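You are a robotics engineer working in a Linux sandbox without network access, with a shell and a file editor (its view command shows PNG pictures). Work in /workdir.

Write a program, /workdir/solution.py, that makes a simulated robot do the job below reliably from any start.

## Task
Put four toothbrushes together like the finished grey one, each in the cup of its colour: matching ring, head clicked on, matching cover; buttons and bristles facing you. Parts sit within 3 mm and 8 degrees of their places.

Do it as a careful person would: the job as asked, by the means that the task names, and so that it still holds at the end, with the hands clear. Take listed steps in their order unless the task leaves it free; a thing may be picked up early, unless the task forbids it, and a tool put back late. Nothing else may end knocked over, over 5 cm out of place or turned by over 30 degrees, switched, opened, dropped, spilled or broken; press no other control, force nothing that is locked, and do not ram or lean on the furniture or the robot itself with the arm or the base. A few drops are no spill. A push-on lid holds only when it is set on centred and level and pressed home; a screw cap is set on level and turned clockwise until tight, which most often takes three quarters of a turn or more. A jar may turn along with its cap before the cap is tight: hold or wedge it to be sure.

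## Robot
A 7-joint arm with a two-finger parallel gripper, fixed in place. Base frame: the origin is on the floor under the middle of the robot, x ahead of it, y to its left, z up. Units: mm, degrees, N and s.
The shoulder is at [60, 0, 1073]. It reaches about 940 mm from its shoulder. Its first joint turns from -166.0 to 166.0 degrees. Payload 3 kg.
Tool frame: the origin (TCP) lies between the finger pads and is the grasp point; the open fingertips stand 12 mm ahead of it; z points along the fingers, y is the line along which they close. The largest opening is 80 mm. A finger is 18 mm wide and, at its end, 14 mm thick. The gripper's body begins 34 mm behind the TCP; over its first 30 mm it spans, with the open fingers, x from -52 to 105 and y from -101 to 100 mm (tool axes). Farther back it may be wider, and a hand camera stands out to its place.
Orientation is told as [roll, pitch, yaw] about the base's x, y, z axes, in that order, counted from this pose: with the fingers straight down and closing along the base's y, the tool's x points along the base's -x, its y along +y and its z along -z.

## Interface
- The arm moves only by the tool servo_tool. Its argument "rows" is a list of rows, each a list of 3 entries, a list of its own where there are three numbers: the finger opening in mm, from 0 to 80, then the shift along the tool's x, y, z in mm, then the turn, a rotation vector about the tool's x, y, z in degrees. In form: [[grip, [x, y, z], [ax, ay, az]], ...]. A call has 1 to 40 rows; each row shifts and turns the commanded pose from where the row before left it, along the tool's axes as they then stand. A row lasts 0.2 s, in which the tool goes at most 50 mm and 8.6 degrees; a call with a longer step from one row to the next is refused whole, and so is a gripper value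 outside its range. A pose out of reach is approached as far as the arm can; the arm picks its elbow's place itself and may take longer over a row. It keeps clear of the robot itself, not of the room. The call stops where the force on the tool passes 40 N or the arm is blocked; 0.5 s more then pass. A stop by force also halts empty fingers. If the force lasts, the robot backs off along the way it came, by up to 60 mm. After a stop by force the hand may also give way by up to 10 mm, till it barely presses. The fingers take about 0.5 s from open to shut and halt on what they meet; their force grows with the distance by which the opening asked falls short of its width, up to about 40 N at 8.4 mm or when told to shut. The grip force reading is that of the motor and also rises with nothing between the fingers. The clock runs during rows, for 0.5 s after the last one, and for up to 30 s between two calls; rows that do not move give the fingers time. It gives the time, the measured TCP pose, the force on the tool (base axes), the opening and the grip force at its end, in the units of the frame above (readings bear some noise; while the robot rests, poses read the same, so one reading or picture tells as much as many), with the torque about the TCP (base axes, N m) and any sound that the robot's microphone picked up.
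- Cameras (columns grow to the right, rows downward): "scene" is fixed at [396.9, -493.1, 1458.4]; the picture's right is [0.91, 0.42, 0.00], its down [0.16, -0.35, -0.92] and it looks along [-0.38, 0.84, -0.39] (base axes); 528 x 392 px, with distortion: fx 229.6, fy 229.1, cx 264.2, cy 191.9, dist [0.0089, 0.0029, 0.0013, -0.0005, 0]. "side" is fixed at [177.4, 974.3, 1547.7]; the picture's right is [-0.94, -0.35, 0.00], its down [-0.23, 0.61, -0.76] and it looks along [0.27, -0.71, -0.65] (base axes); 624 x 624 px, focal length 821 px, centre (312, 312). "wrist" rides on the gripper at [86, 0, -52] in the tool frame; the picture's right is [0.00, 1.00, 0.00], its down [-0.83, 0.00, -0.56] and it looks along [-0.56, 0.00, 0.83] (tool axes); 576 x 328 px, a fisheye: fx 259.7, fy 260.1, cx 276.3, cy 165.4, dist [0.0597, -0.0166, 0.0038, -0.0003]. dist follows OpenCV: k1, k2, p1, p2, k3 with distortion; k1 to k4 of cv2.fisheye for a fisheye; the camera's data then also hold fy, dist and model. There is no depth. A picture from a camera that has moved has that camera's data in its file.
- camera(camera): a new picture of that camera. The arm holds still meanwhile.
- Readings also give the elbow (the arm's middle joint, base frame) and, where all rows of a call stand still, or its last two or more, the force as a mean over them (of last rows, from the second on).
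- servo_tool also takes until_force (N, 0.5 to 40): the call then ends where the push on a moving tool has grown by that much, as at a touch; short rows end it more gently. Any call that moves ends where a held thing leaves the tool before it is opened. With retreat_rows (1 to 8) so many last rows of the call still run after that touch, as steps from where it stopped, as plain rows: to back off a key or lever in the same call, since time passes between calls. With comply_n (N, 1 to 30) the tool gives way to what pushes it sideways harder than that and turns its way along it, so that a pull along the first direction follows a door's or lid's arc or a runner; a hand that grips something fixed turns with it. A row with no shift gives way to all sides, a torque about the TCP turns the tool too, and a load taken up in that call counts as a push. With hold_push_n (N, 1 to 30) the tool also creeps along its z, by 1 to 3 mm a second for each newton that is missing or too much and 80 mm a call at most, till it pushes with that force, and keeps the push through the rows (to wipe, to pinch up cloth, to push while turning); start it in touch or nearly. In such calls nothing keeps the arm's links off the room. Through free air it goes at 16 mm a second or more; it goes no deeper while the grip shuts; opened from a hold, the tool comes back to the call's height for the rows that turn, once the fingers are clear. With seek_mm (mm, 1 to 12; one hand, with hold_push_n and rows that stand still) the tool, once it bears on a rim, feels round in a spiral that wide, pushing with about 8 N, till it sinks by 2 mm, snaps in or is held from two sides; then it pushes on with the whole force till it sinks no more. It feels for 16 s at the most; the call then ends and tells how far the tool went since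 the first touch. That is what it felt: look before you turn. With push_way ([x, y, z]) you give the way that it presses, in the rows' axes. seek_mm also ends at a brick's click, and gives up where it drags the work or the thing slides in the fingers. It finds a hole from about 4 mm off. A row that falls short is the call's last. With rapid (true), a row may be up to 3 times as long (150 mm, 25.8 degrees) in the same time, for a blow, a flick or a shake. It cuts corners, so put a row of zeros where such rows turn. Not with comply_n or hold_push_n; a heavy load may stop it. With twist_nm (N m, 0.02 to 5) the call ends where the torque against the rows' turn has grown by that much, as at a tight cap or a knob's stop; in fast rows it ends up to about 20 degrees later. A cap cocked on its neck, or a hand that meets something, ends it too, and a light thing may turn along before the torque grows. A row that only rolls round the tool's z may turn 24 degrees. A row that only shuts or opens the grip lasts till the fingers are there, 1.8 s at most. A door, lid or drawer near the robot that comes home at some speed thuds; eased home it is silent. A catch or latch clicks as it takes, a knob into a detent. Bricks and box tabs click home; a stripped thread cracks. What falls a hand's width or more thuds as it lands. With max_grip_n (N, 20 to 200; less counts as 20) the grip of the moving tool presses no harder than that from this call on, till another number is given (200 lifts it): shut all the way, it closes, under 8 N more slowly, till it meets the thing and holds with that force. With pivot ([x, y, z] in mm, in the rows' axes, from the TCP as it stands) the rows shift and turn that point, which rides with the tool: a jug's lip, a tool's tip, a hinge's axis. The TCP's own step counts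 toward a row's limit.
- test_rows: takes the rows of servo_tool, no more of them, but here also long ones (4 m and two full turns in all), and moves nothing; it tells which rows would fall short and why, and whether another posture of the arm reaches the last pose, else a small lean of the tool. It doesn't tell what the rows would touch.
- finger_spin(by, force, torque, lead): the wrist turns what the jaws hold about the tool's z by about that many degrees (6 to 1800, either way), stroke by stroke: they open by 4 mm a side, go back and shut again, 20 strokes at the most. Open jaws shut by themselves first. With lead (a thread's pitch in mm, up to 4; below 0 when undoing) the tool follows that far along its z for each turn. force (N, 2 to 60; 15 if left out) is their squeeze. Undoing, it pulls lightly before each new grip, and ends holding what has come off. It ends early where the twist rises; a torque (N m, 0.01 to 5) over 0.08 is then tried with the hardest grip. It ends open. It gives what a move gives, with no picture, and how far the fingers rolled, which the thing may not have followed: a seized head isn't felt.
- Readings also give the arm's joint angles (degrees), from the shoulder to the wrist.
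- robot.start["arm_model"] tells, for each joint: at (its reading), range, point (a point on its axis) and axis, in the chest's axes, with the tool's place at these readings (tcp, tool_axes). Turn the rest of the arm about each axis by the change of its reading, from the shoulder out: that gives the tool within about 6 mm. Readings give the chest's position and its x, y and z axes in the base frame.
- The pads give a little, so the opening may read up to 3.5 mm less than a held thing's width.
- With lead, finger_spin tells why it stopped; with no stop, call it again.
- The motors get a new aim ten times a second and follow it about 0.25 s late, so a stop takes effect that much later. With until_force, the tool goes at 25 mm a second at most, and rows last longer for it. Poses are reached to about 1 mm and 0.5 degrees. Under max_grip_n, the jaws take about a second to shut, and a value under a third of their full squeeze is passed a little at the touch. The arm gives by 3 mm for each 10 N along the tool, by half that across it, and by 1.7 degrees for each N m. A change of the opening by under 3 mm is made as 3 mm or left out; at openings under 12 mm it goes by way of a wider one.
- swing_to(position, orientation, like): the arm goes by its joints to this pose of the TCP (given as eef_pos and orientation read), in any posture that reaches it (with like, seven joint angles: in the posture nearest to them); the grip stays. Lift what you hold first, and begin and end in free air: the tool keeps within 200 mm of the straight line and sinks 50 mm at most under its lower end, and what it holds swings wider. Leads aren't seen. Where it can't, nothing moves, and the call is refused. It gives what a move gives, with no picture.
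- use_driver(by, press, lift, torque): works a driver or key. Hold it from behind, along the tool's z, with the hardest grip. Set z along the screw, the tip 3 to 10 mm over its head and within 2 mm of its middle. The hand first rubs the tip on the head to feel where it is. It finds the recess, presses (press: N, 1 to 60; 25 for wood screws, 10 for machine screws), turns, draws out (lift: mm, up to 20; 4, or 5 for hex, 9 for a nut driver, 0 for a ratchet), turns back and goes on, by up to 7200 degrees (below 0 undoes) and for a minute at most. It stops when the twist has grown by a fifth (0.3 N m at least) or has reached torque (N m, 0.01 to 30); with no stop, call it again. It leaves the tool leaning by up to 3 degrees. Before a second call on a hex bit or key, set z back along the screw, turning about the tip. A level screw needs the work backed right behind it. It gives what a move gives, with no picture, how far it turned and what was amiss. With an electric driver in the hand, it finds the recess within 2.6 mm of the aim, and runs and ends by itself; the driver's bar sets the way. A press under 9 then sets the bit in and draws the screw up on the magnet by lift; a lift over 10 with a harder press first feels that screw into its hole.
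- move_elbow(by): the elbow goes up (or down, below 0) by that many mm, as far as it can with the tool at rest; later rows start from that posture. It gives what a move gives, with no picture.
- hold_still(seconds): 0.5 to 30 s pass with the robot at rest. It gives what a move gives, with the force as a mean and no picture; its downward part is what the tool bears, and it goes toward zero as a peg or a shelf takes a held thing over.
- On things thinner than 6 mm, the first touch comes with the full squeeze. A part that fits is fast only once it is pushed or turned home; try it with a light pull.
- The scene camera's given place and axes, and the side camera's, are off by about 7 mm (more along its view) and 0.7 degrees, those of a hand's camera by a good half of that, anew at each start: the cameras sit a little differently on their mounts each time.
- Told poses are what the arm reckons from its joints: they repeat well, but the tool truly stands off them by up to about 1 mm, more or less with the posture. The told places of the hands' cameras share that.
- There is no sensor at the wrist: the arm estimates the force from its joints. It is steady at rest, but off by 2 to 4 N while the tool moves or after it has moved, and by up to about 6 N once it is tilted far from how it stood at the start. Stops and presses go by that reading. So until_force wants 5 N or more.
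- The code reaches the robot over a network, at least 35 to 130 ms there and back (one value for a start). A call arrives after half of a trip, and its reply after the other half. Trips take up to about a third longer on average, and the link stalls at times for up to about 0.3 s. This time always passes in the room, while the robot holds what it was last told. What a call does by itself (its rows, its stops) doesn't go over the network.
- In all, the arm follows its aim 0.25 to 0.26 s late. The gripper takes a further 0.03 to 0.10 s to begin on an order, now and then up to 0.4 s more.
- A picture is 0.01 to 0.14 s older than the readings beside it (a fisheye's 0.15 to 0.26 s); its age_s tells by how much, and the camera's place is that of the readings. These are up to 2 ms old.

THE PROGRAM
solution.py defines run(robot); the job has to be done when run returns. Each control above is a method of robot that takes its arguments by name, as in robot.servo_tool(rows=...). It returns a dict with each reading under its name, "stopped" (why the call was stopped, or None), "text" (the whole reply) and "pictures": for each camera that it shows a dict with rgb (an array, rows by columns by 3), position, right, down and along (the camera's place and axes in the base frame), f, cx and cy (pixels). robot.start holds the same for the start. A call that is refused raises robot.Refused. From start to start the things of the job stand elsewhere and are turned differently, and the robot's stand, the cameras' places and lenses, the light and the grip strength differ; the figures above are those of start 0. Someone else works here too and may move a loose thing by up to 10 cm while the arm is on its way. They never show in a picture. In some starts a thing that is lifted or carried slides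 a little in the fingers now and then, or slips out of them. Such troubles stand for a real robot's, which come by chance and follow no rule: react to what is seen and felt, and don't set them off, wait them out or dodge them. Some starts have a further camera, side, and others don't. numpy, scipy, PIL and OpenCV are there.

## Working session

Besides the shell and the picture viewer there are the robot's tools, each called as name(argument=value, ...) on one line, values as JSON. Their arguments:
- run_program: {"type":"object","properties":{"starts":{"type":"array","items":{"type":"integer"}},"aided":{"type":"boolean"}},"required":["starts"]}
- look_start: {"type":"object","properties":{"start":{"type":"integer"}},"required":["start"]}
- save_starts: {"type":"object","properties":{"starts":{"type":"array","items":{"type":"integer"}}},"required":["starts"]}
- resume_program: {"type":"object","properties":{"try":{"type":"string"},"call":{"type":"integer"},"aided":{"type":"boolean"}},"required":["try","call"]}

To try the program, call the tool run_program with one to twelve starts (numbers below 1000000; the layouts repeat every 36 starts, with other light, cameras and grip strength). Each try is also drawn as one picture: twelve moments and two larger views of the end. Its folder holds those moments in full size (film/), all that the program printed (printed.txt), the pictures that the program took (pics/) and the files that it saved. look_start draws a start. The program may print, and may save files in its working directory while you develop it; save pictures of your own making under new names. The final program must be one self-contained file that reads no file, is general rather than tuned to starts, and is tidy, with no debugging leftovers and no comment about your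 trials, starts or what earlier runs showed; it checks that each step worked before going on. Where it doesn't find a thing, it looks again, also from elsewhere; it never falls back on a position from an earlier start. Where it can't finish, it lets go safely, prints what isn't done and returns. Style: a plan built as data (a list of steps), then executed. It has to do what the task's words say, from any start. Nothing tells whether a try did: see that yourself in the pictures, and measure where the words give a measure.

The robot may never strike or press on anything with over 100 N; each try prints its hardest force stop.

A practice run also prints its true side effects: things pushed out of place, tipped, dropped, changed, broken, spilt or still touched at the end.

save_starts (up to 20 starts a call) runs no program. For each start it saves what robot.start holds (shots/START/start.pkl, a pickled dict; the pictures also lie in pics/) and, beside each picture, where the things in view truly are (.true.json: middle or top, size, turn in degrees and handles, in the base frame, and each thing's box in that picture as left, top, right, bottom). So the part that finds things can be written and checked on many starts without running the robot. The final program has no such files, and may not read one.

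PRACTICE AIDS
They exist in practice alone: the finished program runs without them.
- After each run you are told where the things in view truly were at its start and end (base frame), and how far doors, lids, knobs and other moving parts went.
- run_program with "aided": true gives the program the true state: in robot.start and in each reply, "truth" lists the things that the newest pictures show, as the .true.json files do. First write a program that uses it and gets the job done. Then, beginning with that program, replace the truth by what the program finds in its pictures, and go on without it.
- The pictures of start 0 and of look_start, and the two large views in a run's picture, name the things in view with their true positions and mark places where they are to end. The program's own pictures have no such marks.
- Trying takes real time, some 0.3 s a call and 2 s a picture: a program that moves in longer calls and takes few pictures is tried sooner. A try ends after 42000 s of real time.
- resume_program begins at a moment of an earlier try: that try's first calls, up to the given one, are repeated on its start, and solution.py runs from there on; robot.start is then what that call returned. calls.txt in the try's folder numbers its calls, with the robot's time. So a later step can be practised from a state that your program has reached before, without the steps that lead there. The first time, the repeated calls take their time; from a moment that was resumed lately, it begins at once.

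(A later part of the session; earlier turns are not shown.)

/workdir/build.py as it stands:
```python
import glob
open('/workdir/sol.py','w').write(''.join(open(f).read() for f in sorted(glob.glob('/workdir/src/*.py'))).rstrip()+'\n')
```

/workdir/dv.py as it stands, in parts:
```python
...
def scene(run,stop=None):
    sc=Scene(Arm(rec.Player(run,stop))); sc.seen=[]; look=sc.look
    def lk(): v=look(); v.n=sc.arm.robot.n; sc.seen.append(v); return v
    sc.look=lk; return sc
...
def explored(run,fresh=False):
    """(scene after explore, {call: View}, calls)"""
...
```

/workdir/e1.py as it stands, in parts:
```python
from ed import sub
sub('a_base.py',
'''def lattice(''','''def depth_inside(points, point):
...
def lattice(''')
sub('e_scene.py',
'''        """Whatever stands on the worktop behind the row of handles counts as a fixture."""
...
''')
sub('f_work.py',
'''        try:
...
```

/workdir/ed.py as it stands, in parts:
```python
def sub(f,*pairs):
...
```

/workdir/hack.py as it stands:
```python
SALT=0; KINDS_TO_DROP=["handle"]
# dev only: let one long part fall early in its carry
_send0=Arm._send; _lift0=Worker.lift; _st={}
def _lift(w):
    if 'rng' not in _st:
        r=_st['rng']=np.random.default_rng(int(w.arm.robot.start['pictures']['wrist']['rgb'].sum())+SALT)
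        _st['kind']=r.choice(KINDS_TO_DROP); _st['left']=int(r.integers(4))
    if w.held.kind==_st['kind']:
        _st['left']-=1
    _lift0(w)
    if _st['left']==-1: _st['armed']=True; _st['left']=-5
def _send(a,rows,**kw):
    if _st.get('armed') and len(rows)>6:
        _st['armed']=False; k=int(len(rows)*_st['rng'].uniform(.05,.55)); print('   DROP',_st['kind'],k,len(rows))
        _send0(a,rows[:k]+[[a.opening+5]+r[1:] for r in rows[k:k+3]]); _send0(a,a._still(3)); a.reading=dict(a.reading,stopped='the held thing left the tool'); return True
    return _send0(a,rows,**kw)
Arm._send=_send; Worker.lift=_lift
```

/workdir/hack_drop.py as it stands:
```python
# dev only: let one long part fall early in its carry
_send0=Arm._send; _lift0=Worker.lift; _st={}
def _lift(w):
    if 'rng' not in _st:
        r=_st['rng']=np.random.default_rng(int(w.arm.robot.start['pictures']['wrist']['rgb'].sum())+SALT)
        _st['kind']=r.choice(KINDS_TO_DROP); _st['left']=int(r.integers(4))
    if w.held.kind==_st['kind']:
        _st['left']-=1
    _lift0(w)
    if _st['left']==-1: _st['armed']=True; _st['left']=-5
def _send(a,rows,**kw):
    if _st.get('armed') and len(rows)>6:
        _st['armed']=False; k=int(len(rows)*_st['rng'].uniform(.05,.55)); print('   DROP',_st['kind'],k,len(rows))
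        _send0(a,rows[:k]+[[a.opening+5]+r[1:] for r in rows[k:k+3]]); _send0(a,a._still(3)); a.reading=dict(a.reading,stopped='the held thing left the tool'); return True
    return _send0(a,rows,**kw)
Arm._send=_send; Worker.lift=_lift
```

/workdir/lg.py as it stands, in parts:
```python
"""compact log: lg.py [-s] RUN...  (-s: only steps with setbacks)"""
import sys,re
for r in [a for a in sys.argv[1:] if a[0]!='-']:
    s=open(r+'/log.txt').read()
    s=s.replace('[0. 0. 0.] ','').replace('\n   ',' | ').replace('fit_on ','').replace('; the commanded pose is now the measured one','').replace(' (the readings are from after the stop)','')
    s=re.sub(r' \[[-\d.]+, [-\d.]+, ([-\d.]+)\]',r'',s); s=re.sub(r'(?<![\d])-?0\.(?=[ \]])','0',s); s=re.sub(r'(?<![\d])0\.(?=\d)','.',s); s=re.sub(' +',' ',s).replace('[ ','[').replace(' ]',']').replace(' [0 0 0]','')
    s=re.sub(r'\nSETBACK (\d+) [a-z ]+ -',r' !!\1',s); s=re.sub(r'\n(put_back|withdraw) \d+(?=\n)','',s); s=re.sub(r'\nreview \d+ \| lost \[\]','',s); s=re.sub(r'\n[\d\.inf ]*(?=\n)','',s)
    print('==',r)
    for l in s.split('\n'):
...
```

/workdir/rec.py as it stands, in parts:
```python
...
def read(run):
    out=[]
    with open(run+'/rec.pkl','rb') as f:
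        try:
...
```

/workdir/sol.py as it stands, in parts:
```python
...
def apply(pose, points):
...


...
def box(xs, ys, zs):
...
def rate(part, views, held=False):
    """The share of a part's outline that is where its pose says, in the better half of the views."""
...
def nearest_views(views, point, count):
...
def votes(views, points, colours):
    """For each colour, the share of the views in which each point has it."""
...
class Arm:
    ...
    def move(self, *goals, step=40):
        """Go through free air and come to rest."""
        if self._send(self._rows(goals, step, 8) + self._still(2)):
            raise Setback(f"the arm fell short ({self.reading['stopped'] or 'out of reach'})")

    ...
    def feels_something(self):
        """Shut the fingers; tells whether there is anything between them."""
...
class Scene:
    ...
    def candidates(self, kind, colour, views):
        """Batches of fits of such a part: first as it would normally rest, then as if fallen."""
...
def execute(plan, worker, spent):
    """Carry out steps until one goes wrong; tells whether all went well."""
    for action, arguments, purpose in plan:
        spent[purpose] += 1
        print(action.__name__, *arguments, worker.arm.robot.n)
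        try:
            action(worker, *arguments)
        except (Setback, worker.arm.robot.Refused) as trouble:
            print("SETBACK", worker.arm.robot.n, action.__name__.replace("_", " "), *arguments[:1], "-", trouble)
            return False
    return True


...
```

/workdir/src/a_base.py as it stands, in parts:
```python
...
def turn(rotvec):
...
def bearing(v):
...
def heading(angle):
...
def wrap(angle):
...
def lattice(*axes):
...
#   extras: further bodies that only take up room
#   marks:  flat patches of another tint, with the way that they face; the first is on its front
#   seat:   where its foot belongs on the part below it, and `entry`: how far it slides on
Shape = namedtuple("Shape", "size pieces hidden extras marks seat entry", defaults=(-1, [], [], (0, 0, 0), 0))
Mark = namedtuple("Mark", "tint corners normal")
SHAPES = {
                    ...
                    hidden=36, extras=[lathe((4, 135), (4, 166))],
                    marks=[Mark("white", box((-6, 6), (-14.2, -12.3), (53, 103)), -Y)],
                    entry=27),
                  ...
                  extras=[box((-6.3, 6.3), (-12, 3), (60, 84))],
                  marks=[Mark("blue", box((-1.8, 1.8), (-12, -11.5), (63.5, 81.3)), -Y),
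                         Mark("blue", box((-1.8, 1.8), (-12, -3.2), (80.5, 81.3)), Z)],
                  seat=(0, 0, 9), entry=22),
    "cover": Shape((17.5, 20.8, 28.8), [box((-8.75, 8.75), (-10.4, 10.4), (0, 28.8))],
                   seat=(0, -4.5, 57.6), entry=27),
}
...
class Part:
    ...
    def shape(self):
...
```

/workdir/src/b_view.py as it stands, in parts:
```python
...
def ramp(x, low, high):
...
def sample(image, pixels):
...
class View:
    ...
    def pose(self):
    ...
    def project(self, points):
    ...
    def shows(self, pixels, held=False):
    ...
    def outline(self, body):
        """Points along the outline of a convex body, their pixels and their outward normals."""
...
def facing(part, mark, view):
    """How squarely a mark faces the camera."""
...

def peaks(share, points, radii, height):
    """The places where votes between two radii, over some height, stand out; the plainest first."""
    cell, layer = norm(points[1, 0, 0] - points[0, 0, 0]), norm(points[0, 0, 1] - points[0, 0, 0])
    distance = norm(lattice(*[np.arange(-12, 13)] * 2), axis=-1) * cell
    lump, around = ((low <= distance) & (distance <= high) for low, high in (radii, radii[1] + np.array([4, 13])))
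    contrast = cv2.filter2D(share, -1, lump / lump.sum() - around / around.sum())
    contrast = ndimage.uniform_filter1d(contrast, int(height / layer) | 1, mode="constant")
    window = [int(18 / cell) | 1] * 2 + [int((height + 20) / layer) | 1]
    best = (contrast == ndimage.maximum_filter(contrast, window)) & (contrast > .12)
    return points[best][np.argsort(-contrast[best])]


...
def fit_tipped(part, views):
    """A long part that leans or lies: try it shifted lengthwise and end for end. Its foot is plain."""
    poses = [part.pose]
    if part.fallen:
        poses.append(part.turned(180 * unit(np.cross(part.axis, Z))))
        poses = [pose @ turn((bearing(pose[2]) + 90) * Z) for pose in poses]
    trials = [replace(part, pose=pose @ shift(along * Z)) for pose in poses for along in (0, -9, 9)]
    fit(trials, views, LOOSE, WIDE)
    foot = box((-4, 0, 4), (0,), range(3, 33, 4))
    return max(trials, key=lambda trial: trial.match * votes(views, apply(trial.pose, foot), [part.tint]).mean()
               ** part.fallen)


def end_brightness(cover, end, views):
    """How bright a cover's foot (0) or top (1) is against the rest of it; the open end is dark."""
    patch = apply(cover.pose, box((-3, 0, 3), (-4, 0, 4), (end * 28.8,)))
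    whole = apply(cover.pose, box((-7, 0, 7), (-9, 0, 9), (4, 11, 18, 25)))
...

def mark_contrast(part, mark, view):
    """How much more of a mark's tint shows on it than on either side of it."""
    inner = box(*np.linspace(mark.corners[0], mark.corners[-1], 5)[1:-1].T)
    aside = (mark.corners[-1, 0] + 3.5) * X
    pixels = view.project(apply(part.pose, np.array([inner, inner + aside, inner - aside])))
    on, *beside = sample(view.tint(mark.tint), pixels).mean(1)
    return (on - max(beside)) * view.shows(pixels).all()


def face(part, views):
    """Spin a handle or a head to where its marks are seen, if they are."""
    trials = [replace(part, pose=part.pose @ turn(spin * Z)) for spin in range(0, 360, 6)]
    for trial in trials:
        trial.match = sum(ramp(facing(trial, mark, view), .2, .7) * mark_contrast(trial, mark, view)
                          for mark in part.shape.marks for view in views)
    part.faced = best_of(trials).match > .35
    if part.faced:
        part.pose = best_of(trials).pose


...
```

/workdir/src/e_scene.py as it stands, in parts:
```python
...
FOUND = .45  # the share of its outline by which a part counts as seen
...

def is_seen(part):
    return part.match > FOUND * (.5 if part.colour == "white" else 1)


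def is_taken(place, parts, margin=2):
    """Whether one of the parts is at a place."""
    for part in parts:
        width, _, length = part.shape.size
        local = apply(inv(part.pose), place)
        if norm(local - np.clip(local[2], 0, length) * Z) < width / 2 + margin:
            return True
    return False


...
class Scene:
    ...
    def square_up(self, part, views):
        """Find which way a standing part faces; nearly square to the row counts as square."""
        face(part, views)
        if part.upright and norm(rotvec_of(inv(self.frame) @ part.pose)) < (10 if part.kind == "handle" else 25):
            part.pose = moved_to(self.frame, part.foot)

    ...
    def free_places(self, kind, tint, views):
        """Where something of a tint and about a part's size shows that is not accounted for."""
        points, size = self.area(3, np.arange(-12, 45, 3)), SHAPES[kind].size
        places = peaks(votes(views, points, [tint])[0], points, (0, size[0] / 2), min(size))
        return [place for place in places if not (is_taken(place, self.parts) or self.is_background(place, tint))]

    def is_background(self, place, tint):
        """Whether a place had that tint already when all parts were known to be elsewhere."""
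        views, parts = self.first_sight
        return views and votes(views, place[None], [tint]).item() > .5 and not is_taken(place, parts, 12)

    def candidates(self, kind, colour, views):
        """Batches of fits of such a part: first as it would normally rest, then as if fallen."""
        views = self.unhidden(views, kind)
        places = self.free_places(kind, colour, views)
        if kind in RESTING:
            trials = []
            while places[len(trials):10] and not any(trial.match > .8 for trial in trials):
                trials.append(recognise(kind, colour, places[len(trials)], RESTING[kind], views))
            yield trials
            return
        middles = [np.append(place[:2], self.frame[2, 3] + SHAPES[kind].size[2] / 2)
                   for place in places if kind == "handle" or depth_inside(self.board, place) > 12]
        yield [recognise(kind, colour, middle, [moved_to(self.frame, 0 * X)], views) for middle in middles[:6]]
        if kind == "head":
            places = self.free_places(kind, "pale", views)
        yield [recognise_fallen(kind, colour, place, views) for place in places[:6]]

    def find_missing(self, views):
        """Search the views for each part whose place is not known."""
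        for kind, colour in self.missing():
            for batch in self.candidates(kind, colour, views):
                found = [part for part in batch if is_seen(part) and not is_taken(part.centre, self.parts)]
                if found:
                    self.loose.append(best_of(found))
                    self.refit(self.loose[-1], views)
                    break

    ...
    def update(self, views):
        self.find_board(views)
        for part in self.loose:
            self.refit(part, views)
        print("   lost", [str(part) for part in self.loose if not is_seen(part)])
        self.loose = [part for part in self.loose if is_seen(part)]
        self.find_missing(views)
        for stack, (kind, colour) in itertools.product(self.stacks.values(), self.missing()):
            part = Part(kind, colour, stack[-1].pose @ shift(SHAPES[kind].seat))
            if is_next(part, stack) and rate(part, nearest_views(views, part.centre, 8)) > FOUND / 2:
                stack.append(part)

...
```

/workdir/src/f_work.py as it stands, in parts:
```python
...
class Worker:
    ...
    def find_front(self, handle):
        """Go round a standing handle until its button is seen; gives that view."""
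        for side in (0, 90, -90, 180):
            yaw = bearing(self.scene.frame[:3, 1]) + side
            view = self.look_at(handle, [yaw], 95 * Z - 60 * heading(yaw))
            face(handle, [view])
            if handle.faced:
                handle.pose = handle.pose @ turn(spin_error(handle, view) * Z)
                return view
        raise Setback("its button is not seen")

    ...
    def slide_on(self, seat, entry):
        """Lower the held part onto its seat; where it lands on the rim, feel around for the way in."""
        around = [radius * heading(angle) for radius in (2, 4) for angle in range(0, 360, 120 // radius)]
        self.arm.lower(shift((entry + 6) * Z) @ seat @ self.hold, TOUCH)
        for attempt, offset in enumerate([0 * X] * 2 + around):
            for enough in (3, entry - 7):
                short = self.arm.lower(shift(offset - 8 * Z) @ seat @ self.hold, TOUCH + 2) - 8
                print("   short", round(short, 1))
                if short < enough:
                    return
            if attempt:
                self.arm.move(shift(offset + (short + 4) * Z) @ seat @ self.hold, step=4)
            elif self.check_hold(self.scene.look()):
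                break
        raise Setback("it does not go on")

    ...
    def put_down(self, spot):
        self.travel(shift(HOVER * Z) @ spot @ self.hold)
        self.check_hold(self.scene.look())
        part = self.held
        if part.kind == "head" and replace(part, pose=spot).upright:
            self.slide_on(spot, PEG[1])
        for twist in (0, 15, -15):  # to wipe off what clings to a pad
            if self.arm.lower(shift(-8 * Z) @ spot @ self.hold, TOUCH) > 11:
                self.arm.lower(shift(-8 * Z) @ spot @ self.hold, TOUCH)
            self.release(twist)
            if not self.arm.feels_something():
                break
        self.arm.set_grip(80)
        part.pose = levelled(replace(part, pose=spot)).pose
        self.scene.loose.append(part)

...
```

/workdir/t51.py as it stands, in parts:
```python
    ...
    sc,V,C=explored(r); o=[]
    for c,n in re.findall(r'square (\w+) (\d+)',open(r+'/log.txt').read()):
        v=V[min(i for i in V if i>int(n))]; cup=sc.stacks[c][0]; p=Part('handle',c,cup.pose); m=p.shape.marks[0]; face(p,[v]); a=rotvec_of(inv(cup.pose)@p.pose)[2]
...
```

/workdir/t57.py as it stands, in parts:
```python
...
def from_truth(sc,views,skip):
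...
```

```bash
cd /workdir && cat > t58.py <<'E'
from dv import *
exec(open('t57.py').read().split('sel=')[0].split('from dv import *')[1])
def fill(p,views): 
    vs=nearest_views(views,p.centre,10)
    return [round(float(votes(vs, apply(p.pose, box((0,),(0,),r)), [p.tint]).mean()),2) for r in (range(3,33,4),range(36,80,4))]
seen=set()
for j,(run,k,sc,surveys,close) in enumerate(E):
    if run not in seen:
        seen.add(run); vs,ps=sc.first_sight
        print(run,[(round(p.match,2),fill(p,vs)) for p in ps if p.kind=='head'])
    if j in (5,12,19,24,0,4,9):
        views=surveys[0]; from_truth(sc,views,k[1])
        for b in sc.candidates('head','white',views):
            print('  ',j,[(round(norm(p.centre-k[1])),round(p.match,2),fill(p,views)) for p in b if p.match>.12])
        [v._tints.clear() for v in views]
    [v._tints.clear() for v in sc.first_sight[0]]
E
timeout 570 python t58.py 2>&1 | tail -32
```

```text
<string>:2: DeprecationWarning: Pickle, copy, and deepcopy support will be removed from itertools in Python 3.14.
runs/020_start0 [(0.61, [0.85, 0.86]), (0.52, [0.86, 0.84]), (0.53, [0.63, 0.8]), (0.43, [0.78, 0.8])]
   0 [(49, 0.15, [0.77, 0.63]), (174, 0.18, [0.35, 0.73]), (173, 0.18, [0.32, 0.57]), (186, 0.18, [0.33, 0.47]), (209, 0.17, [0.25, 0.53])]
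   0 [(3, 0.52, [1.5, 1.5]), (173, 0.22, [0.88, 0.42]), (204, 0.18, [0.76, 0.6]), (180, 0.17, [0.89, 0.39]), (210, 0.24, [1.3, 0.41]), (3, 0.57, [1.5, 1.5])]
runs/023_start15 [(0.65, [1.0, 0.96]), (0.6, [0.96, 0.9]), (0.53, [0.94, 0.92]), (0.48, [0.96, 0.88])]
runs/026_start22 [(0.54, [0.74, 0.84]), (0.55, [0.97, 0.91]), (0.5, [0.91, 0.84]), (0.36, [0.78, 0.83])]
   4 [(48, 0.15, [0.83, 0.24]), (47, 0.13, [0.75, 0.14]), (105, 0.18, [0.43, 0.56]), (124, 0.15, [0.48, 0.78])]
   4 [(3, 0.77, [1.5, 1.5]), (3, 0.78, [1.5, 1.5]), (113, 0.26, [0.99, 0.42]), (113, 0.21, [1.08, 0.38]), (49, 0.37, [1.5, 0.16])]
   5 [(45, 0.15, [0.87, 0.22]), (49, 0.27, [0.87, 0.25]), (42, 0.15, [0.88, 0.18]), (129, 0.18, [0.46, 0.57]), (157, 0.15, [0.43, 0.77]), (120, 0.15, [0.48, 0.5])]
   5 [(4, 0.68, [1.5, 1.5]), (3, 0.7, [1.5, 1.5]), (128, 0.2, [1.04, 0.24]), (148, 0.22, [1.05, 0.6]), (125, 0.17, [1.05, 0.32]), (119, 0.17, [0.89, 0.16])]
runs/026_start27 [(0.55, [0.85, 0.88]), (0.41, [0.83, 0.85]), (0.42, [0.79, 0.87]), (0.35, [0.82, 0.83])]
runs/026_start30 [(0.65, [0.94, 0.91]), (0.53, [0.75, 0.82]), (0.52, [0.88, 0.84]), (0.4, [0.76, 0.79])]
   9 [(47, 0.15, [0.79, 0.2]), (47, 0.13, [0.54, 0.21]), (147, 0.13, [0.52, 0.52]), (115, 0.15, [0.53, 0.69])]
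   9 [(2, 0.74, [1.5, 1.16]), (2, 0.74, [1.5, 1.16]), (120, 0.14, [0.83, 0.57]), (169, 0.16, [0.64, 0.4]), (101, 0.19, [0.77, 0.22]), (109, 0.2, [0.84, 0.58])]
runs/027_start20 [(0.55, [0.92, 0.9]), (0.51, [0.92, 0.88]), (0.5, [0.72, 0.9]), (0.37, [0.78, 0.85])]
   12 [(165, 0.19, [0.22, 0.21]), (130, 0.16, [0.49, 0.5]), (263, 0.14, [0.36, 0.57]), (213, 0.23, [0.14, 0.15]), (221, 0.22, [0.0, 0.14])]
   12 [(4, 0.54, [1.16, 0.8]), (4, 0.54, [1.16, 0.8]), (148, 0.22, [0.96, 0.49]), (326, 0.3, [1.5, 1.17]), (146, 0.2, [0.74, 0.19]), (548, 0.52, [1.11, 1.09])]
runs/027_start27 [(0.53, [0.92, 0.91]), (0.47, [0.77, 0.87]), (0.39, [0.85, 0.86]), (0.38, [0.8, 0.79])]
runs/027_start30 [(0.6, [0.91, 0.93]), (0.52, [0.86, 0.86]), (0.51, [0.74, 0.82]), (0.41, [0.74, 0.8])]
runs/027_start35 [(0.63, [0.89, 0.9]), (0.54, [0.94, 0.94]), (0.56, [0.92, 0.89]), (0.45, [0.93, 0.85])]
   19 [(47, 0.19, [0.83, 0.52]), (46, 0.24, [0.9, 0.29]), (119, 0.17, [0.81, 0.26]), (99, 0.19, [0.31, 0.59]), (101, 0.19, [0.33, 0.79])]
   19 [(2, 0.61, [1.48, 1.5]), (2, 0.61, [1.48, 1.5]), (132, 0.38, [0.79, 0.87]), (104, 0.26, [0.82, 0.36]), (99, 0.27, [0.91, 0.68]), (222, 0.29, [1.05, 0.5])]
   24 [(46, 0.22, [0.93, 0.16]), (47, 0.23, [0.91, 0.28]), (106, 0.16, [0.26, 0.55]), (133, 0.15, [0.29, 0.76]), (104, 0.22, [0.25, 0.41]), (124, 0.19, [0.27, 0.5])]
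   24 [(3, 0.6, [1.5, 1.5]), (4, 0.58, [1.5, 1.5]), (109, 0.19, [0.72, 0.18]), (108, 0.2, [0.82, 0.17]), (105, 0.21, [0.77, 0.43])]
```

```bash
cd /workdir && python lg.py runs/024_start* runs/025_start* runs/026_start* runs/027_start* | awk '/^==/{r=$2} {n=gsub(/short/,"s"); if(n>2) print r, n, $0}' | sed 's/| s \([0-9.-]*\) /\1,/g' | cut -c1-330
```

```text
runs/024_start15 13 blue cover blue 391 | grasp 47 23 [(90, 25), (45, 65)] | w 17.6 24.0,24.0,23.9,23.5,23.9,24.2,23.8,23.8,26.2,25.8,25.8,25.7,-.4,| seen .88 [.2 -.5 -.1] [0 0 2.]
runs/024_start47 16 yellow cover yellow 327 | grasp 6 16 [(91, 0), (135, 0)] | w 20.8 24.5,24.4,24.3,24.5,24.6,24.6,24.4,24.2,24.4,24.4,| sh ... ort 25.6 25.9,25.8,24.4,24.4,24.1,24.1,!!400 it does not go on
runs/024_start47 16 yellow cover yellow 437 | grasp 6 16 [(90, 0), (135, 0)] | w 20.5 24.0,24.1,24.0,24.1,24.1,24.3,24.1,24.2,24.2,24.1,| sh ... ort 25.2 25.4,25.4,25.3,25.3,25.1,25.0,!!510 it does not go on
runs/024_start47 16 yellow cover yellow 547 | grasp 6 16 [(91, 0), (135, 0)] | w 20.5 24.1,24.2,24.0,24.0,26.2,26.2,23.8,24.0,23.8,23.7,| sh ... ort 24.7 23.4,23.4,23.2,23.2,23.4,23.4,!!620 it does not go on
runs/024_start47 16 yellow cover yellow 657 | grasp 6 16 [(90, 0), (135, 0)] | w 20.5 23.9,24.2,24.2,24.1,24.0,23.9,24.0,24.1,23.9,24.1,| sh ... ort 25.8 25.7,25.8,25.6,25.5,25.5,25.6,!!730 it does not go on
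runs/024_start47 15 yellow cover yellow 767 | elbow 73 38 | grasp 6 16 [(91, 0), (135, 0)] | w 20.8 24.4,24.4,24.1,24.3,26.5,26.4,24.2,24.2,24.1,...,ort 25.7 25.4,25.5,25.8,25.3,25.6,25.6,!!841 it does not go on
runs/024_start47 16 yellow cover yellow 878 | grasp 6 16 [(91, 0), (135, 0)] | w 20.5 23.7,23.6,23.5,23.7,25.6,25.7,23.6,23.6,23.8,23.4,| sh ... ort 24.2 23.6,23.2,23.1,23.1,22.4,22.5,!!951 it does not go on
runs/024_start47 16 yellow cover yellow 988 | grasp 6 16 [(91, 0), (135, 0)] | w 20.5 24.0,24.0,24.3,24.1,23.9,24.1,24.0,24.2,24.1,23.9,| sh ... rt 25.8 25.6,25.6,25.3,25.5,25.3,25.4,!!1061 it does not go on
runs/024_start47 16 yellow cover yellow 1098 | grasp 6 16 [(92, 0), (135, 0)] | w 20.5 23.9,23.8,23.8,23.7,23.7,23.8,23.6,23.6,23.8,23.9,...,rt 24.7 24.5,24.4,24.0,24.1,23.9,24.1,!!1171 it does not go on
runs/024_start47 15 yellow cover yellow 1208 | elbow 75 43 | grasp 6 16 [(92, 0), (135, 0)] | w 20.8 24.6,24.4,24.5,24.4,26.4,26.8,24.6,24.5,24.7,|  ... rt 26.0 26.2,26.3,24.7,24.8,24.6,24.6,!!1282 it does not go on
runs/024_start47 16 yellow cover yellow 1319 | grasp 6 16 [(92, 0), (135, 0)] | w 20.5 23.7,23.6,23.6,23.7,25.6,25.6,23.4,23.3,23.5,23.5,...,rt 25.3 25.1,25.1,24.7,24.9,24.8,24.6,!!1392 it does not go on
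runs/024_start47 16 yellow cover yellow 1429 | grasp 6 16 [(93, 0), (135, 0)] | w 20.5 24.2,24.2,24.0,24.1,24.1,24.2,25.6,24.0,26.1,26.0,...,rt 25.5 25.3,25.4,25.6,25.5,25.1,25.1,!!1502 it does not go on
runs/024_start47 11 teal cover teal 1600 | grasp 6 16 [(59, 0), (135, 0)] | w 20.5 24.5,24.5,24.5,24.5,24.5,24.6,24.5,24.5,24.4,24.5,.5,| seen .77 [-.1 -.6 1.6] [0 0 -4.]
runs/025_start27 11 teal cover teal 318 | grasp 9 16 [(16, 0), (135, 0)] | w 20.6 26.7,26.4,26.3,26.4,26.2,26.3,24.1,24.1,24.2,24.2,.2,| seen 1.0 [-.2 -.3 -.3] [0 0 -1.]
runs/025_start29 5 yellow cover yellow 298 | grasp 6 16 [(91, 0), (135, 0)] | w 20.6 26.3,26.4,26.4,26.4,.3,| seen .98 [-.1 .4 -.1] [0 0 2.]
runs/025_start31 11 pink cover pink 343 | grasp 6 16 [(13, 0), (135, 0)] | w 20.5 23.8,23.7,23.6,23.8,23.8,23.7,23.7,23.8,23.9,23.7,.1,| seen .85 [0 -.7 -.1] [0 0 -2.]
runs/025_start32 11 pink cover pink 319 | grasp 6 16 [(68, 0), (135, 0)] | w 20.7 25.2,25.2,25.1,25.1,25.2,25.2,23.1,23.2,23.0,22.5,-1.2,| seen .68 [-.1 -.8 0] [0 0 1.]
runs/025_start47 11 blue cover blue 269 | grasp 9 16 [(136, 0), (135, 0)] | w 20.5 24.9,24.9,24.9,24.8,24.6,24.7,24.8,24.8,24.7,24.9,.9,| seen .82 [-.1 -.6 1.1] [0 0 -1.]
runs/026_start30 11 blue cover blue 351 | grasp 19 23 [(130, 10), (45, 10)] | w 17.7 23.9,23.8,23.7,23.7,23.9,23.7,23.7,23.7,23.5,23.5,-.3,| seen .98 [-.7 .1 -.4] [0 0 -2.]
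runs/027_start18 11 blue cover blue 261 | grasp 18 23 [(-13, 20), (135, 20)] | w 20.6 24.5,24.5,24.5,24.4,24.2,24.6,24.2,24.3,26.3,26.3,.1,| seen .88 [-.1 -.5 .8] [0 0 -4.]
runs/027_start18 14 pink cover pink 369 | grasp 8 16 [(71, 0), (135, 0)] | w 20.6 | hold .62 .24 [.2 -.1 14.4] [0 .5 0] 23.8,23.7,23.6,23.6,23.5,23.5,23.5,2,... hort 22.2 21.1,21.1,21.3,21.0,21.1,-2.7,| seen .91 [0 -.6 -.4]
runs/027_start20 11 pink cover pink 815 | grasp 27 23 [(122, 0), (45, 0)] | w 17.6 23.9,23.8,24.0,23.9,23.7,23.9,24.0,24.0,23.6,23.6,.2,| seen .84 [-.6 0 .5] [0 0 -2.]
runs/027_start27 3 pink cover pink 393 | grasp 6 16 [(28, 0), (135, 0)] | w 20.6 24.0,23.3,.3,| seen .86 [-.1 -.4 -.1] [0 0 -1.]
runs/027_start3 11 pink handle pink 135 | grasp 26 116 [(120, 40), (120, 40)] | w 24.1 27.4,27.5,27.7,27.6,27.5,27.6,27.7,27.6,27.4,27.5,1.7,| seen .67 [-.9 -1.5 .2]
runs/027_start30 13 teal cover teal 551 | grasp 6 16 [(47, 0), (135, 0)] | w 20.7 24.1,24.1,24.0,24.1,24.0,23.9,24.1,24.1,24.0,23.9,26.2,26.2,.3,| seen .97 [-.1 -.7 -.5] [0 0 -1.]
runs/027_start35 14 yellow cover yellow 467 | grasp 26 23 [(87, 30), (-45, 30)] | w 20.5 26.0,26.1,25.7,25.8,23.7,23.8,23.8,23.8,25.5,25.6,25.5,25.4,24.9,-.3,| seen .84 [0 -.4 -.3] [0 0 -2.]
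```

```bash
cd /workdir && python lg.py runs/024_start* runs/025_start* runs/026_start* runs/027_start* | awk '/^==/{r=$2} /!!/{print r, $0}' | grep -v "DROP\|027_start35\|button is not" | sed 's/| short \([0-9.-]*\) /\1,/g; s/the arm fell short//' | cut -c6-200
```

```text
024_start15 blue handle blue 39 | grasp 42 134 [(1, 10), (0, 10)] | w 21.8 !!49  (stopped in row 9: the held thing left the tool)
024_start15 blue cover blue 288 | grasp 7 16 [(161, 0), (-45, 0)] | w 20.6 !!297  (stopped in row 11: the held thing left the tool)
024_start47 yellow cover yellow 327 | grasp 6 16 [(91, 0), (135, 0)] | w 20.8 24.5,24.4,24.3,24.5,24.6,24.6,24.4,24.2,24.4,24.4,| sh ... ort 25.6 25.9,25.8,24.4,24.4,24.1,24.1,!!400 it does not g
024_start47 yellow cover yellow 437 | grasp 6 16 [(90, 0), (135, 0)] | w 20.5 24.0,24.1,24.0,24.1,24.1,24.3,24.1,24.2,24.2,24.1,| sh ... ort 25.2 25.4,25.4,25.3,25.3,25.1,25.0,!!510 it does not g
024_start47 yellow cover yellow 547 | grasp 6 16 [(91, 0), (135, 0)] | w 20.5 24.1,24.2,24.0,24.0,26.2,26.2,23.8,24.0,23.8,23.7,| sh ... ort 24.7 23.4,23.4,23.2,23.2,23.4,23.4,!!620 it does not g
024_start47 yellow cover yellow 657 | grasp 6 16 [(90, 0), (135, 0)] | w 20.5 23.9,24.2,24.2,24.1,24.0,23.9,24.0,24.1,23.9,24.1,| sh ... ort 25.8 25.7,25.8,25.6,25.5,25.5,25.6,!!730 it does not g
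024_start47 yellow cover yellow 767 | elbow 73 38 | grasp 6 16 [(91, 0), (135, 0)] | w 20.8 24.4,24.4,24.1,24.3,26.5,26.4,24.2,24.2,24.1,| s ... ort 25.7 25.4,25.5,25.8,25.3,25.6,25.6,!!841 it do
024_start47 yellow cover yellow 878 | grasp 6 16 [(91, 0), (135, 0)] | w 20.5 23.7,23.6,23.5,23.7,25.6,25.7,23.6,23.6,23.8,23.4,| sh ... ort 24.2 23.6,23.2,23.1,23.1,22.4,22.5,!!951 it does not g
024_start47 yellow cover yellow 988 | grasp 6 16 [(91, 0), (135, 0)] | w 20.5 24.0,24.0,24.3,24.1,23.9,24.1,24.0,24.2,24.1,23.9,| sh ... rt 25.8 25.6,25.6,25.3,25.5,25.3,25.4,!!1061 it does not g
024_start47 yellow cover yellow 1098 | grasp 6 16 [(92, 0), (135, 0)] | w 20.5 23.9,23.8,23.8,23.7,23.7,23.8,23.6,23.6,23.8,23.9,| s ... rt 24.7 24.5,24.4,24.0,24.1,23.9,24.1,!!1171 it does not g
024_start47 yellow cover yellow 1208 | elbow 75 43 | grasp 6 16 [(92, 0), (135, 0)] | w 20.8 24.6,24.4,24.5,24.4,26.4,26.8,24.6,24.5,24.7,|  ... rt 26.0 26.2,26.3,24.7,24.8,24.6,24.6,!!1282 it do
024_start47 yellow cover yellow 1319 | grasp 6 16 [(92, 0), (135, 0)] | w 20.5 23.7,23.6,23.6,23.7,25.6,25.6,23.4,23.3,23.5,23.5,| s ... rt 25.3 25.1,25.1,24.7,24.9,24.8,24.6,!!1392 it does not g
024_start47 yellow cover yellow 1429 | grasp 6 16 [(93, 0), (135, 0)] | w 20.5 24.2,24.2,24.0,24.1,24.1,24.2,25.6,24.0,26.1,26.0,| s ... rt 25.5 25.3,25.4,25.6,25.5,25.1,25.1,!!1502 it does not g
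025_start23 white head yellow 169 | grasp 6 68 [(45, 0), (45, 0)] | w 22.4 !!177 the fingers closed to 22 mm
025_start23 blue cover blue 246 !!251 it is not where it was
025_start25 teal cover teal 263 !!268 it is not where it was
025_start28 set_aside pink cover 366 | grasp 11 22 [(84, 24), (60, 0)] !!378 something is in the way of the fingers
025_start28 pink cover pink 428 | grasp 7 16 [(150, 0), (135, 0)] | w 20.7 !!439  (stopped in row 7: the held thing left the tool)
025_start31 pink handle pink 92 !!94  (out of reach)
025_start33 pink ring pink 184 !!189 it is not where it was
026_start22 white head teal 335 | grasp 6 68 [(45, 0), (45, 0)] | w 12.0 !!346  (stopped in row 7: the held thing left the tool)
026_start24 set_aside blue cover 100 !!105 it is not where it was
026_start27 pink cover pink 281 !!286 it is not where it was
026_start30 set_aside white head 438 | grasp 15 74 [(105, 27), (60, 25)] | w .0 !!453 the fingers closed to 0 mm
027_start20 set_aside pink cover 56 !!61 it is not where it was
027_start20 set_aside teal handle 591 | grasp 20 106 [(211, 21), (45, 40)] | w 22.5 !!615  (out of reach)
027_start30 set_aside white head 369 | grasp 7 68 [(45, 15), (60, 0)] | w .0 !!381 the fingers closed to 0 mm
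```

```bash
cd /workdir && cp -r src bak/src027 && python - <<'E'
import ed
ed.sub('a_base.py',
'''#   marks:  flat patches of another tint, with the way that they face; the first is on its front
''','''#   marks:  flat patches of another tint, with the way that they face and a step to beside them
''',
'Mark = namedtuple("Mark", "tint corners normal")','Mark = namedtuple("Mark", "tint corners normal aside")',
'(53, 103)), -Y)]','(53, 103)), -Y, 38 * Z)]',
'(63.5, 81.3)), -Y),','(63.5, 81.3)), -Y, 5.3 * X),',
'(80.5, 81.3)), Z)]','(80.5, 81.3)), Z, 5.3 * X)]')
ed.sub('b_view.py',
('def mark_contrast','def face('),'''def mark_contrast(part, mark, view):
    """How much a mark stands out from what is on either side of it."""
    inner = box(*np.linspace(mark.corners[0], mark.corners[-1], 5)[1:-1].T) * (1.5, 1, 1)
    pixels = view.project(apply(part.pose, np.array([inner, inner + mark.aside, inner - mark.aside])))
    # White takes on the colour of the light, so it goes by the lack of the part's own colour.
    tint = -view.tint(part.colour) if mark.tint == "white" else view.tint(mark.tint)
    on, *beside = sample(tint, pixels).mean(1)
    return (on - max(beside)) * view.shows(pixels[0]).all()


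''')
E
sed -n '/^def mark_contrast/,/^def spin_error/p' src/b_view.py; cat ed.py
cat > t59.py <<'E'
from dv import *
import importlib.util
src=''.join(open(f).read() for f in sorted(glob.glob('bak/src027/[ab]*.py'))); old={'__name__':'sol'}; exec(src,old)
def score(p,views,new):
    out=[]
    for spin in range(0,360,6):
        q=replace(p,pose=p.pose@turn(spin*Z))
        out.append(sum(ramp(facing(q,m,v),.2,.7)*(mark_contrast if new else old['mark_contrast'])(q,m,v) for m in p.shape.marks for v in views))
    out=np.array(out); return int(wrap(out.argmax()*6)),round(float(out.max()),2),round(float(out[8:53].max()),2)
for run in sys.argv[1:]:
    sc,V,C=explored(run); views,parts=sc.first_sight
    print(run)
    for kind in ('handle','head'):
        for new in (0,1): print('  ',kind,new,[score(p,views,new) for p in parts if p.kind==kind])
    log=open(run+'/log.txt').read().split('\n'); res=[[],[]]
    for l in log:
        if l.startswith('square'):
            _,col,n=l.split(); n=min(i for i in V if i>int(n)); p=Part('handle',col,sc.stacks[col][0].pose.copy())
            for new in (0,1): res[new].append(score(p,[V[n]],new))
    print('   close',res[0]); print('   close',res[1])
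E
python t59.py runs/027_start{20,35,3,18,27,30} 2>&1 | grep -v Deprec
```

```text
def mark_contrast(part, mark, view):
    """How much a mark stands out from what is on either side of it."""
    inner = box(*np.linspace(mark.corners[0], mark.corners[-1], 5)[1:-1].T) * (1.5, 1, 1)
    pixels = view.project(apply(part.pose, np.array([inner, inner + mark.aside, inner - mark.aside])))
    # White takes on the colour of the light, so it goes by the lack of the part's own colour.
    tint = -view.tint(part.colour) if mark.tint == "white" else view.tint(mark.tint)
    on, *beside = sample(tint, pixels).mean(1)
    return (on - max(beside)) * view.shows(pixels[0]).all()


def face(part, views):
    """Spin a handle or a head to where its marks are seen, if they are."""
    trials = [replace(part, pose=part.pose @ turn(spin * Z)) for spin in range(0, 360, 6)]
    for trial in trials:
        trial.match = sum(ramp(facing(trial, mark, view), .2, .7) * mark_contrast(trial, mark, view)
                          for mark in part.shape.marks for view in views)
    part.faced = best_of(trials).match > .35
    if part.faced:
        part.pose = best_of(trials).pose


def spin_error(handle, view):
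def sub(f,*pairs):
    f='/workdir/src/'+f; s=open(f).read()
    for a,b in zip(pairs[::2],pairs[1::2]):
        if isinstance(a,tuple):
            i=s.index(a[0]); j=s.index(a[1],i+1) if a[1] else len(s); s=s[:i]+b+s[j:]
        else:
            assert s.count(a)==1,(s.count(a),a); s=s.replace(a,b)
    open(f,'w').write(s)
runs/027_start20
   handle 0 [(0, 1.12, 0.0), (0, 2.25, 0.0), (6, 1.43, 0.01), (6, 1.45, 0.03)]
   handle 1 [(6, 2.52, 0.2), (0, 2.88, 0.03), (0, 3.16, 0.04), (0, 3.31, 0.28)]
   head 0 [(0, 7.21, -0.07), (0, 5.72, 0.08), (0, 6.22, 0.06), (0, 3.63, 0.0)]
   head 1 [(0, 6.32, -0.08), (0, 4.93, 0.07), (0, 5.49, 0.06), (0, 3.13, 0.0)]
   close [(-6, 0.64, 0.0), (0, 0.78, 0.0), (12, 0.49, 0.0)]
   close [(-6, 1.0, 0.08), (0, 0.91, 0.0), (12, 0.99, 0.16)]
runs/027_start35
   handle 0 [(0, 1.04, 0.0), (0, 2.58, 0.0), (0, 1.55, 0.01), (0, 1.48, 0.0)]
   handle 1 [(0, 2.6, 0.0), (0, 3.13, 0.0), (0, 3.37, 0.04), (0, 3.6, 0.18)]
   head 0 [(0, 11.12, -0.05), (0, 6.64, 0.0), (0, 8.37, 0.0), (0, 4.38, 0.0)]
   head 1 [(0, 9.99, -0.04), (0, 5.84, 0.0), (0, 7.38, 0.0), (0, 3.8, 0.0)]
   close [(-6, 0.64, 0.0), (-6, 0.9, 0.0), (-6, 0.88, 0.0), (0, 0.81, 0.0), (-6, 0.6, 0.0)]
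   close [(0, 0.95, 0.0), (0, 0.97, 0.0), (0, 0.96, 0.0), (0, 0.97, 0.0), (-12, 0.85, 0.14)]
runs/027_start3
   handle 0 [(-6, 0.27, 0.0), (0, 2.15, 0.0), (0, 1.39, 0.05), (0, 1.04, -0.03)]
   handle 1 [(6, 2.07, 0.0), (0, 3.24, 0.01), (0, 3.03, 0.0), (0, 2.81, 0.09)]
   head 0 [(0, 11.08, -0.14), (0, 7.48, 0.0), (0, 8.34, 0.0), (0, 3.94, 0.0)]
   head 1 [(0, 9.76, -0.13), (0, 6.55, 0.0), (0, 7.31, 0.0), (0, 3.38, 0.0)]
   close [(-6, 0.62, 0.0), (0, 0.83, 0.0), (0, 0.7, 0.0), (-6, 0.57, 0.0)]
   close [(0, 0.94, 0.01), (6, 0.92, 0.03), (-6, 0.94, 0.02), (0, 0.89, 0.0)]
runs/027_start18
   handle 0 [(-6, 0.84, 0.0), (0, 2.05, 0.0), (0, 1.41, 0.03), (6, 1.18, -0.07)]
   handle 1 [(6, 2.01, 0.01), (0, 2.96, 0.05), (0, 2.71, 0.0), (0, 2.86, 0.18)]
   head 0 [(0, 6.56, -0.12), (0, 5.07, 0.16), (0, 4.47, 0.02), (0, 2.57, 0.0)]
   head 1 [(0, 5.7, -0.12), (0, 4.4, 0.15), (0, 3.88, 0.03), (0, 2.06, 0.0)]
   close [(-6, 0.53, 0.0), (0, 0.83, 0.0), (0, 0.72, 0.0), (-6, 0.63, 0.0)]
   close [(0, 0.95, 0.05), (0, 0.94, 0.0), (0, 0.95, 0.0), (0, 0.94, 0.01)]
runs/027_start27
   handle 0 [(0, 1.01, 0.0), (0, 2.52, 0.01), (6, 1.12, 0.0), (0, 1.1, 0.19)]
   handle 1 [(6, 2.35, 0.08), (0, 3.0, 0.0), (0, 3.19, 0.0), (0, 3.39, 0.17)]
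   head 0 [(0, 7.22, -0.34), (0, 5.84, 0.0), (0, 4.73, 0.0), (0, 2.81, 0.0)]
   head 1 [(0, 6.19, -0.33), (0, 5.06, 0.0), (0, 4.02, 0.0), (-6, 2.28, 0.0)]
   close [(-6, 0.62, 0.0), (-6, 0.91, 0.0), (0, 0.78, 0.0), (-6, 0.68, 0.0)]
   close [(-6, 0.97, 0.12), (0, 0.96, 0.01), (0, 0.91, 0.0), (0, 0.98, 0.01)]
runs/027_start30
   handle 0 [(0, 0.88, 0.0), (0, 2.58, 0.0), (0, 1.59, 0.01), (6, 1.06, -0.1)]
   handle 1 [(6, 2.37, 0.26), (0, 3.12, 0.0), (0, 3.18, -0.0), (0, 3.32, 0.09)]
   head 0 [(0, 10.78, -0.17), (0, 6.33, -0.0), (0, 7.94, 0.16), (0, 3.97, 0.13)]
   head 1 [(0, 9.58, -0.16), (0, 6.46, -0.0), (0, 6.99, 0.15), (0, 3.37, 0.13)]
   close [(-6, 0.61, 0.0), (0, 0.87, 0.0), (0, 0.77, 0.0), (0, 0.61, 0.0)]
   close [(0, 1.0, 0.05), (0, 0.97, 0.0), (0, 0.91, 0.0), (0, 0.96, 0.0)]
```

```bash
cd /workdir && python - <<'E'
import ed
ed.sub('a_base.py','seat=(0, -4.5, 57.6)','seat=(0, -5, 57.6)')
ed.sub('b_view.py',
'''    foot = box((-4, 0, 4), (0,), range(3, 33, 4))
    return max(trials, key=lambda trial: trial.match * votes(views, apply(trial.pose, foot), [part.tint]).mean()
               ** part.fallen)
''','''    foot = box((-4, 0, 4), (0,), range(3, 33, 4))

    def merit(trial):
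        plain = votes(views, apply(trial.pose, foot), [part.tint]).mean() if part.fallen else 1
        return trial.match * plain * fullness(trial, views)

    return max(trials, key=merit)
''',
'''def peaks(''','''def fullness(part, views):
    """How much of its tint shows along the axis of a long part, in its emptier half."""
    halves = lattice((0,), (0,), np.linspace(3, part.shape.size[2] - 5, 20)).reshape(2, -1, 3)
    return min(1, *votes(nearest_views(views, part.centre, 10), apply(part.pose, halves), [part.tint])[0].mean(1))


def peaks(''')
ed.sub('e_scene.py',
('def is_seen','def is_taken'),'''def is_seen(part, views):
    """Whether enough of a part shows; a standing head has only a faint outline."""
    return part.match > FOUND * (.5 if part.tint == "white" else 1) and (part.small or fullness(part, views) > .55)


''',
'''        return [place for place in places if not (is_taken(place, self.parts) or self.is_background(place, tint))]

    def is_background(self, place, tint):
        """Whether a place had that tint already when all parts were known to be elsewhere."""
        views, parts = self.first_sight
        return views and votes(views, place[None], [tint]).item() > .5 and not is_taken(place, parts, 12)
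''','''        return [place for place in places if not self.is_explained(place, tint)]

    def is_explained(self, place, tint):
        """Whether a known part is at a place, or it had that tint when all parts were known to be elsewhere."""
        views, parts = self.first_sight
        background = views and votes(views, place[None], [tint]).item() > .5 and not is_taken(place, parts, 12)
        return background or is_taken(place, self.parts)
''',
'''if is_seen(part) and not is_taken(part.centre, self.parts)]''','''if is_seen(part, views) and not self.is_explained(part.centre, part.tint)]''',
'''[str(part) for part in self.loose if not is_seen(part)])''','''[str(part) for part in self.loose if not is_seen(part, views)])''',
'''self.loose = [part for part in self.loose if is_seen(part)]''','''self.loose = [part for part in self.loose if is_seen(part, views)]''',
'(10 if part.kind == "handle" else 25)','(15 if part.kind == "handle" else 25)')
ed.sub('f_work.py',
'for side in (0, 90, -90, 180):','for side in (0, 70, 140, -70, -140):',
'''        around = [radius * heading(angle) for radius in (2, 4) for angle in range(0, 360, 120 // radius)]
''','''        front = bearing(-self.scene.frame[:3, 1])
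        around = [radius * heading(front + angle) for radius in (2, 4) for angle in range(0, 360, 120 // radius)]
''',
'if not self.arm.feels_something():\n                break','if not (part.small and self.arm.feels_something()):\n                break')
E
timeout 570 python t57.py 2>&1 | tail -32
```

```text
/workdir/t57.py:3: DeprecationWarning: Pickle, copy, and deepcopy support will be removed from itertools in Python 3.14.
  E=pickle.load(open('fallen_views.pkl','rb')); rows=[]
0 runs/020_start0 NOT FOUND
1 runs/020_start0 err [ 2. -0.  1.] dir -89 m 0.62 14s | close err [ 2.  0. -0.] dir -89 m 0.72 | [ 2.  0. -0.] dir -89 m 0.72
2 runs/020_start0 err [2. 0. 1.] dir -89 m 0.61 14s | close err [2. 0. 0.] dir -90 m 0.65 | [2. 0. 0.] dir -90 m 0.68
2 runs/020_start0 err [2. 6. 2.] dir -90 m 0.58 15s | close err [2. 0. 0.] dir -90 m 0.66 | [2. 0. 0.] dir -90 m 0.68
3 runs/023_start15 NOT FOUND
3 runs/023_start15 NOT FOUND
4 runs/026_start22 err [-0. -1.  3.] dir -120 m 0.77 14s | close err [-0.  1.  2.] dir -120 m 0.83 | [-0.  1.  2.] dir -120 m 0.83
5 runs/026_start22 err [-1. -2.  3.] dir 150 m 0.68 13s | close err [ 0. -1.  2.] dir 150 m 0.79 | [ 0. -1.  2.] dir 150 m 0.79
9 runs/026_start30 err [ 2. -0. -0.] dir -98 m 0.73 15s | close err [ 2.  0. -3.] dir -98 m 0.78 | [ 1.  0. -1.] dir -99 m 0.79
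9 runs/026_start30 err [1. 0. 0.] dir -98 m 0.75 11s | close err [ 2.  0. -3.] dir -98 m 0.79 | [ 1.  0. -1.] dir -99 m 0.78
10 runs/026_start30 err [ 1. -1. -1.] dir 148 m 0.54 12s | close err [ 1. -0. -2.] dir 148 m 0.74 | [ 1. -0. -2.] dir 148 m 0.74
12 runs/027_start20 err [-4.  0.  1.] dir 100 m 0.51 10s
12 runs/027_start20 err [-4.  0.  2.] dir 100 m 0.50 14s
16 runs/027_start30 err [ 2. -2. -0.] dir -149 m 0.61 14s | close err [ 3.  1. -2.] dir -149 m 0.69 | [ 3.  1. -2.] dir -149 m 0.69
17 runs/027_start30 err [ 1. -2. -0.] dir 150 m 0.60 15s | close err [ 1. -1. -2.] dir 150 m 0.76 | [ 1. -1. -2.] dir 150 m 0.75
19 runs/027_start35 err [1. 1. 1.] dir 163 m 0.59 16s | close err [ 1.  2. -1.] dir 162 m 0.72 | [ 1.  2. -1.] dir 162 m 0.73
19 runs/027_start35 err [1. 1. 0.] dir 163 m 0.62 10s | close err [ 1.  2. -1.] dir 162 m 0.72 | [ 1.  2. -1.] dir 162 m 0.74
21 runs/027_start35 err [0. 2. 1.] dir 161 m 0.58 10s | close err [ 1.  3. -1.] dir 160 m 0.82 | [ 1.  3. -1.] dir 161 m 0.83
22 runs/027_start35 err [1. 1. 1.] dir 160 m 0.60 8s | close err [ 1.  2. -1.] dir 160 m 0.75 | [ 1.  2. -1.] dir 160 m 0.78
23 runs/027_start35 err [0. 2. 1.] dir 159 m 0.57 11s | close err [ 1.  3. -1.] dir 158 m 0.81 | [ 1.  3. -0.] dir 158 m 0.83
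23 runs/027_start35 err [0. 2. 1.] dir 159 m 0.53 14s | close err [ 1.  3. -1.] dir 158 m 0.81 | [ 1.  3. -0.] dir 158 m 0.83
24 runs/027_start35 err [-1. -1.  3.] dir 139 m 0.61 8s | close err [-0. -0.  2.] dir 139 m 0.80 | [-0. -0.  2.] dir 139 m 0.79
24 runs/027_start35 err [-0. -1.  4.] dir 139 m 0.66 8s | close err [-0. -0.  2.] dir 139 m 0.80 | [-0. -0.  2.] dir 139 m 0.79
25 runs/027_start35 err [-1. -1.  3.] dir 120 m 0.70 9s | close err [-1. -0.  2.] dir 120 m 0.80 | [-1. -0.  2.] dir 120 m 0.80
```

```bash
cd /workdir && cat > t58.py <<'E'
from dv import *
exec(open('t57.py').read().split('sel=')[0].split('from dv import *')[1])
for j,(run,k,sc,surveys,close) in enumerate(E):
    if j in (0,3,12):
        views=surveys[0]; from_truth(sc,views,k[1])
        for b in sc.candidates('head','white',views):
            print('  ',j,[(round(norm(p.centre-k[1])),round(p.match,2),round(float(fullness(p,views)),2),round(float(fullness(p,sc.first_sight[0])),2),round(rate(p,nearest_views(sc.first_sight[0],p.centre,8)),2),sc.is_explained(p.centre,p.tint)) for p in b if p.match>.22])
        [v._tints.clear() for v in views]
    [v._tints.clear() for v in sc.first_sight[0]]
E
timeout 570 python t58.py 2>&1 | tail -32
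```

```text
<string>:2: DeprecationWarning: Pickle, copy, and deepcopy support will be removed from itertools in Python 3.14.
   0 []
   0 [(3, 0.52, 1.0, 0.08, 0.07, True), (210, 0.24, 0.42, 0.37, 0.11, False), (3, 0.57, 1.0, 0.08, 0.07, True)]
   3 [(45, 0.22, 0.33, 0.28, 0.04, False)]
   3 [(3, 0.79, 1.0, 0.26, 0.04, True), (188, 0.25, 0.83, 0.16, 0.14, False), (3, 0.8, 1.0, 0.26, 0.04, True)]
   12 [(213, 0.23, 0.12, 0.06, 0.03, False), (221, 0.22, 0.04, 0.08, 0.04, False)]
   12 [(4, 0.54, 0.75, 0.15, 0.0, False), (4, 0.54, 0.75, 0.15, 0.0, False), (155, 0.28, 0.56, 0.21, 0.14, False), (326, 0.3, 1.0, 1.0, 0.1, True), (548, 0.52, 1.0, 0.65, 0.05, True)]
```

```bash
cd /workdir && python - <<'E'
import ed
ed.sub('e_scene.py',
('        return [place for place in places if not self.is_explained','    def candidates'),
'''        return [place for place in places
                if not self.is_explained(place, partial(votes, points=place[None], colours=[tint]))]

    def is_explained(self, place, share_in):
        """Whether a known part is at a place, or the tint showed there when all parts were elsewhere."""
        views, parts = self.first_sight
        return is_taken(place, self.parts) or views and share_in(views) > .5 and not is_taken(place, parts, 12)

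''',
'''                found = [part for part in batch if is_seen(part, views) and not self.is_explained(part.centre, part.tint)]''',
'''                found = [part for part in batch
                         if is_seen(part, views) and not self.is_explained(part.centre, partial(fullness, part))]''')
ed.sub('b_view.py','along the axis of a long part, in its emptier half',"along a part's axis, in its emptier half")
E
timeout 570 python t57.py 0 3 5 12 19 2>&1 | tail -32; (echo 'SALT=1; KINDS_TO_DROP=["handle","head"]'; cat hack_drop.py) > hack.py
```

```text
/workdir/t57.py:3: DeprecationWarning: Pickle, copy, and deepcopy support will be removed from itertools in Python 3.14.
  E=pickle.load(open('fallen_views.pkl','rb')); rows=[]
0 runs/020_start0 err [ 2. -1.  2.] dir -93 m 0.54 10s | close err [ 2. -0.  1.] dir -93 m 0.75 | [ 2. -0.  1.] dir -93 m 0.75
3 runs/023_start15 err [1. 2. 1.] dir -68 m 0.81 8s
3 runs/023_start15 err [1. 2. 0.] dir -68 m 0.81 8s
5 runs/026_start22 err [-1. -2.  3.] dir 150 m 0.68 9s | close err [ 0. -1.  2.] dir 150 m 0.79 | [ 0. -1.  2.] dir 150 m 0.79
12 runs/027_start20 err [-4.  0.  1.] dir 100 m 0.51 9s
12 runs/027_start20 err [-4.  0.  2.] dir 100 m 0.50 8s
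19 runs/027_start35 err [1. 1. 1.] dir 163 m 0.59 10s | close err [ 1.  2. -1.] dir 162 m 0.72 | [ 1.  2. -1.] dir 162 m 0.73
19 runs/027_start35 err [1. 1. 0.] dir 163 m 0.62 8s | close err [ 1.  2. -1.] dir 162 m 0.72 | [ 1.  2. -1.] dir 162 m 0.74
```

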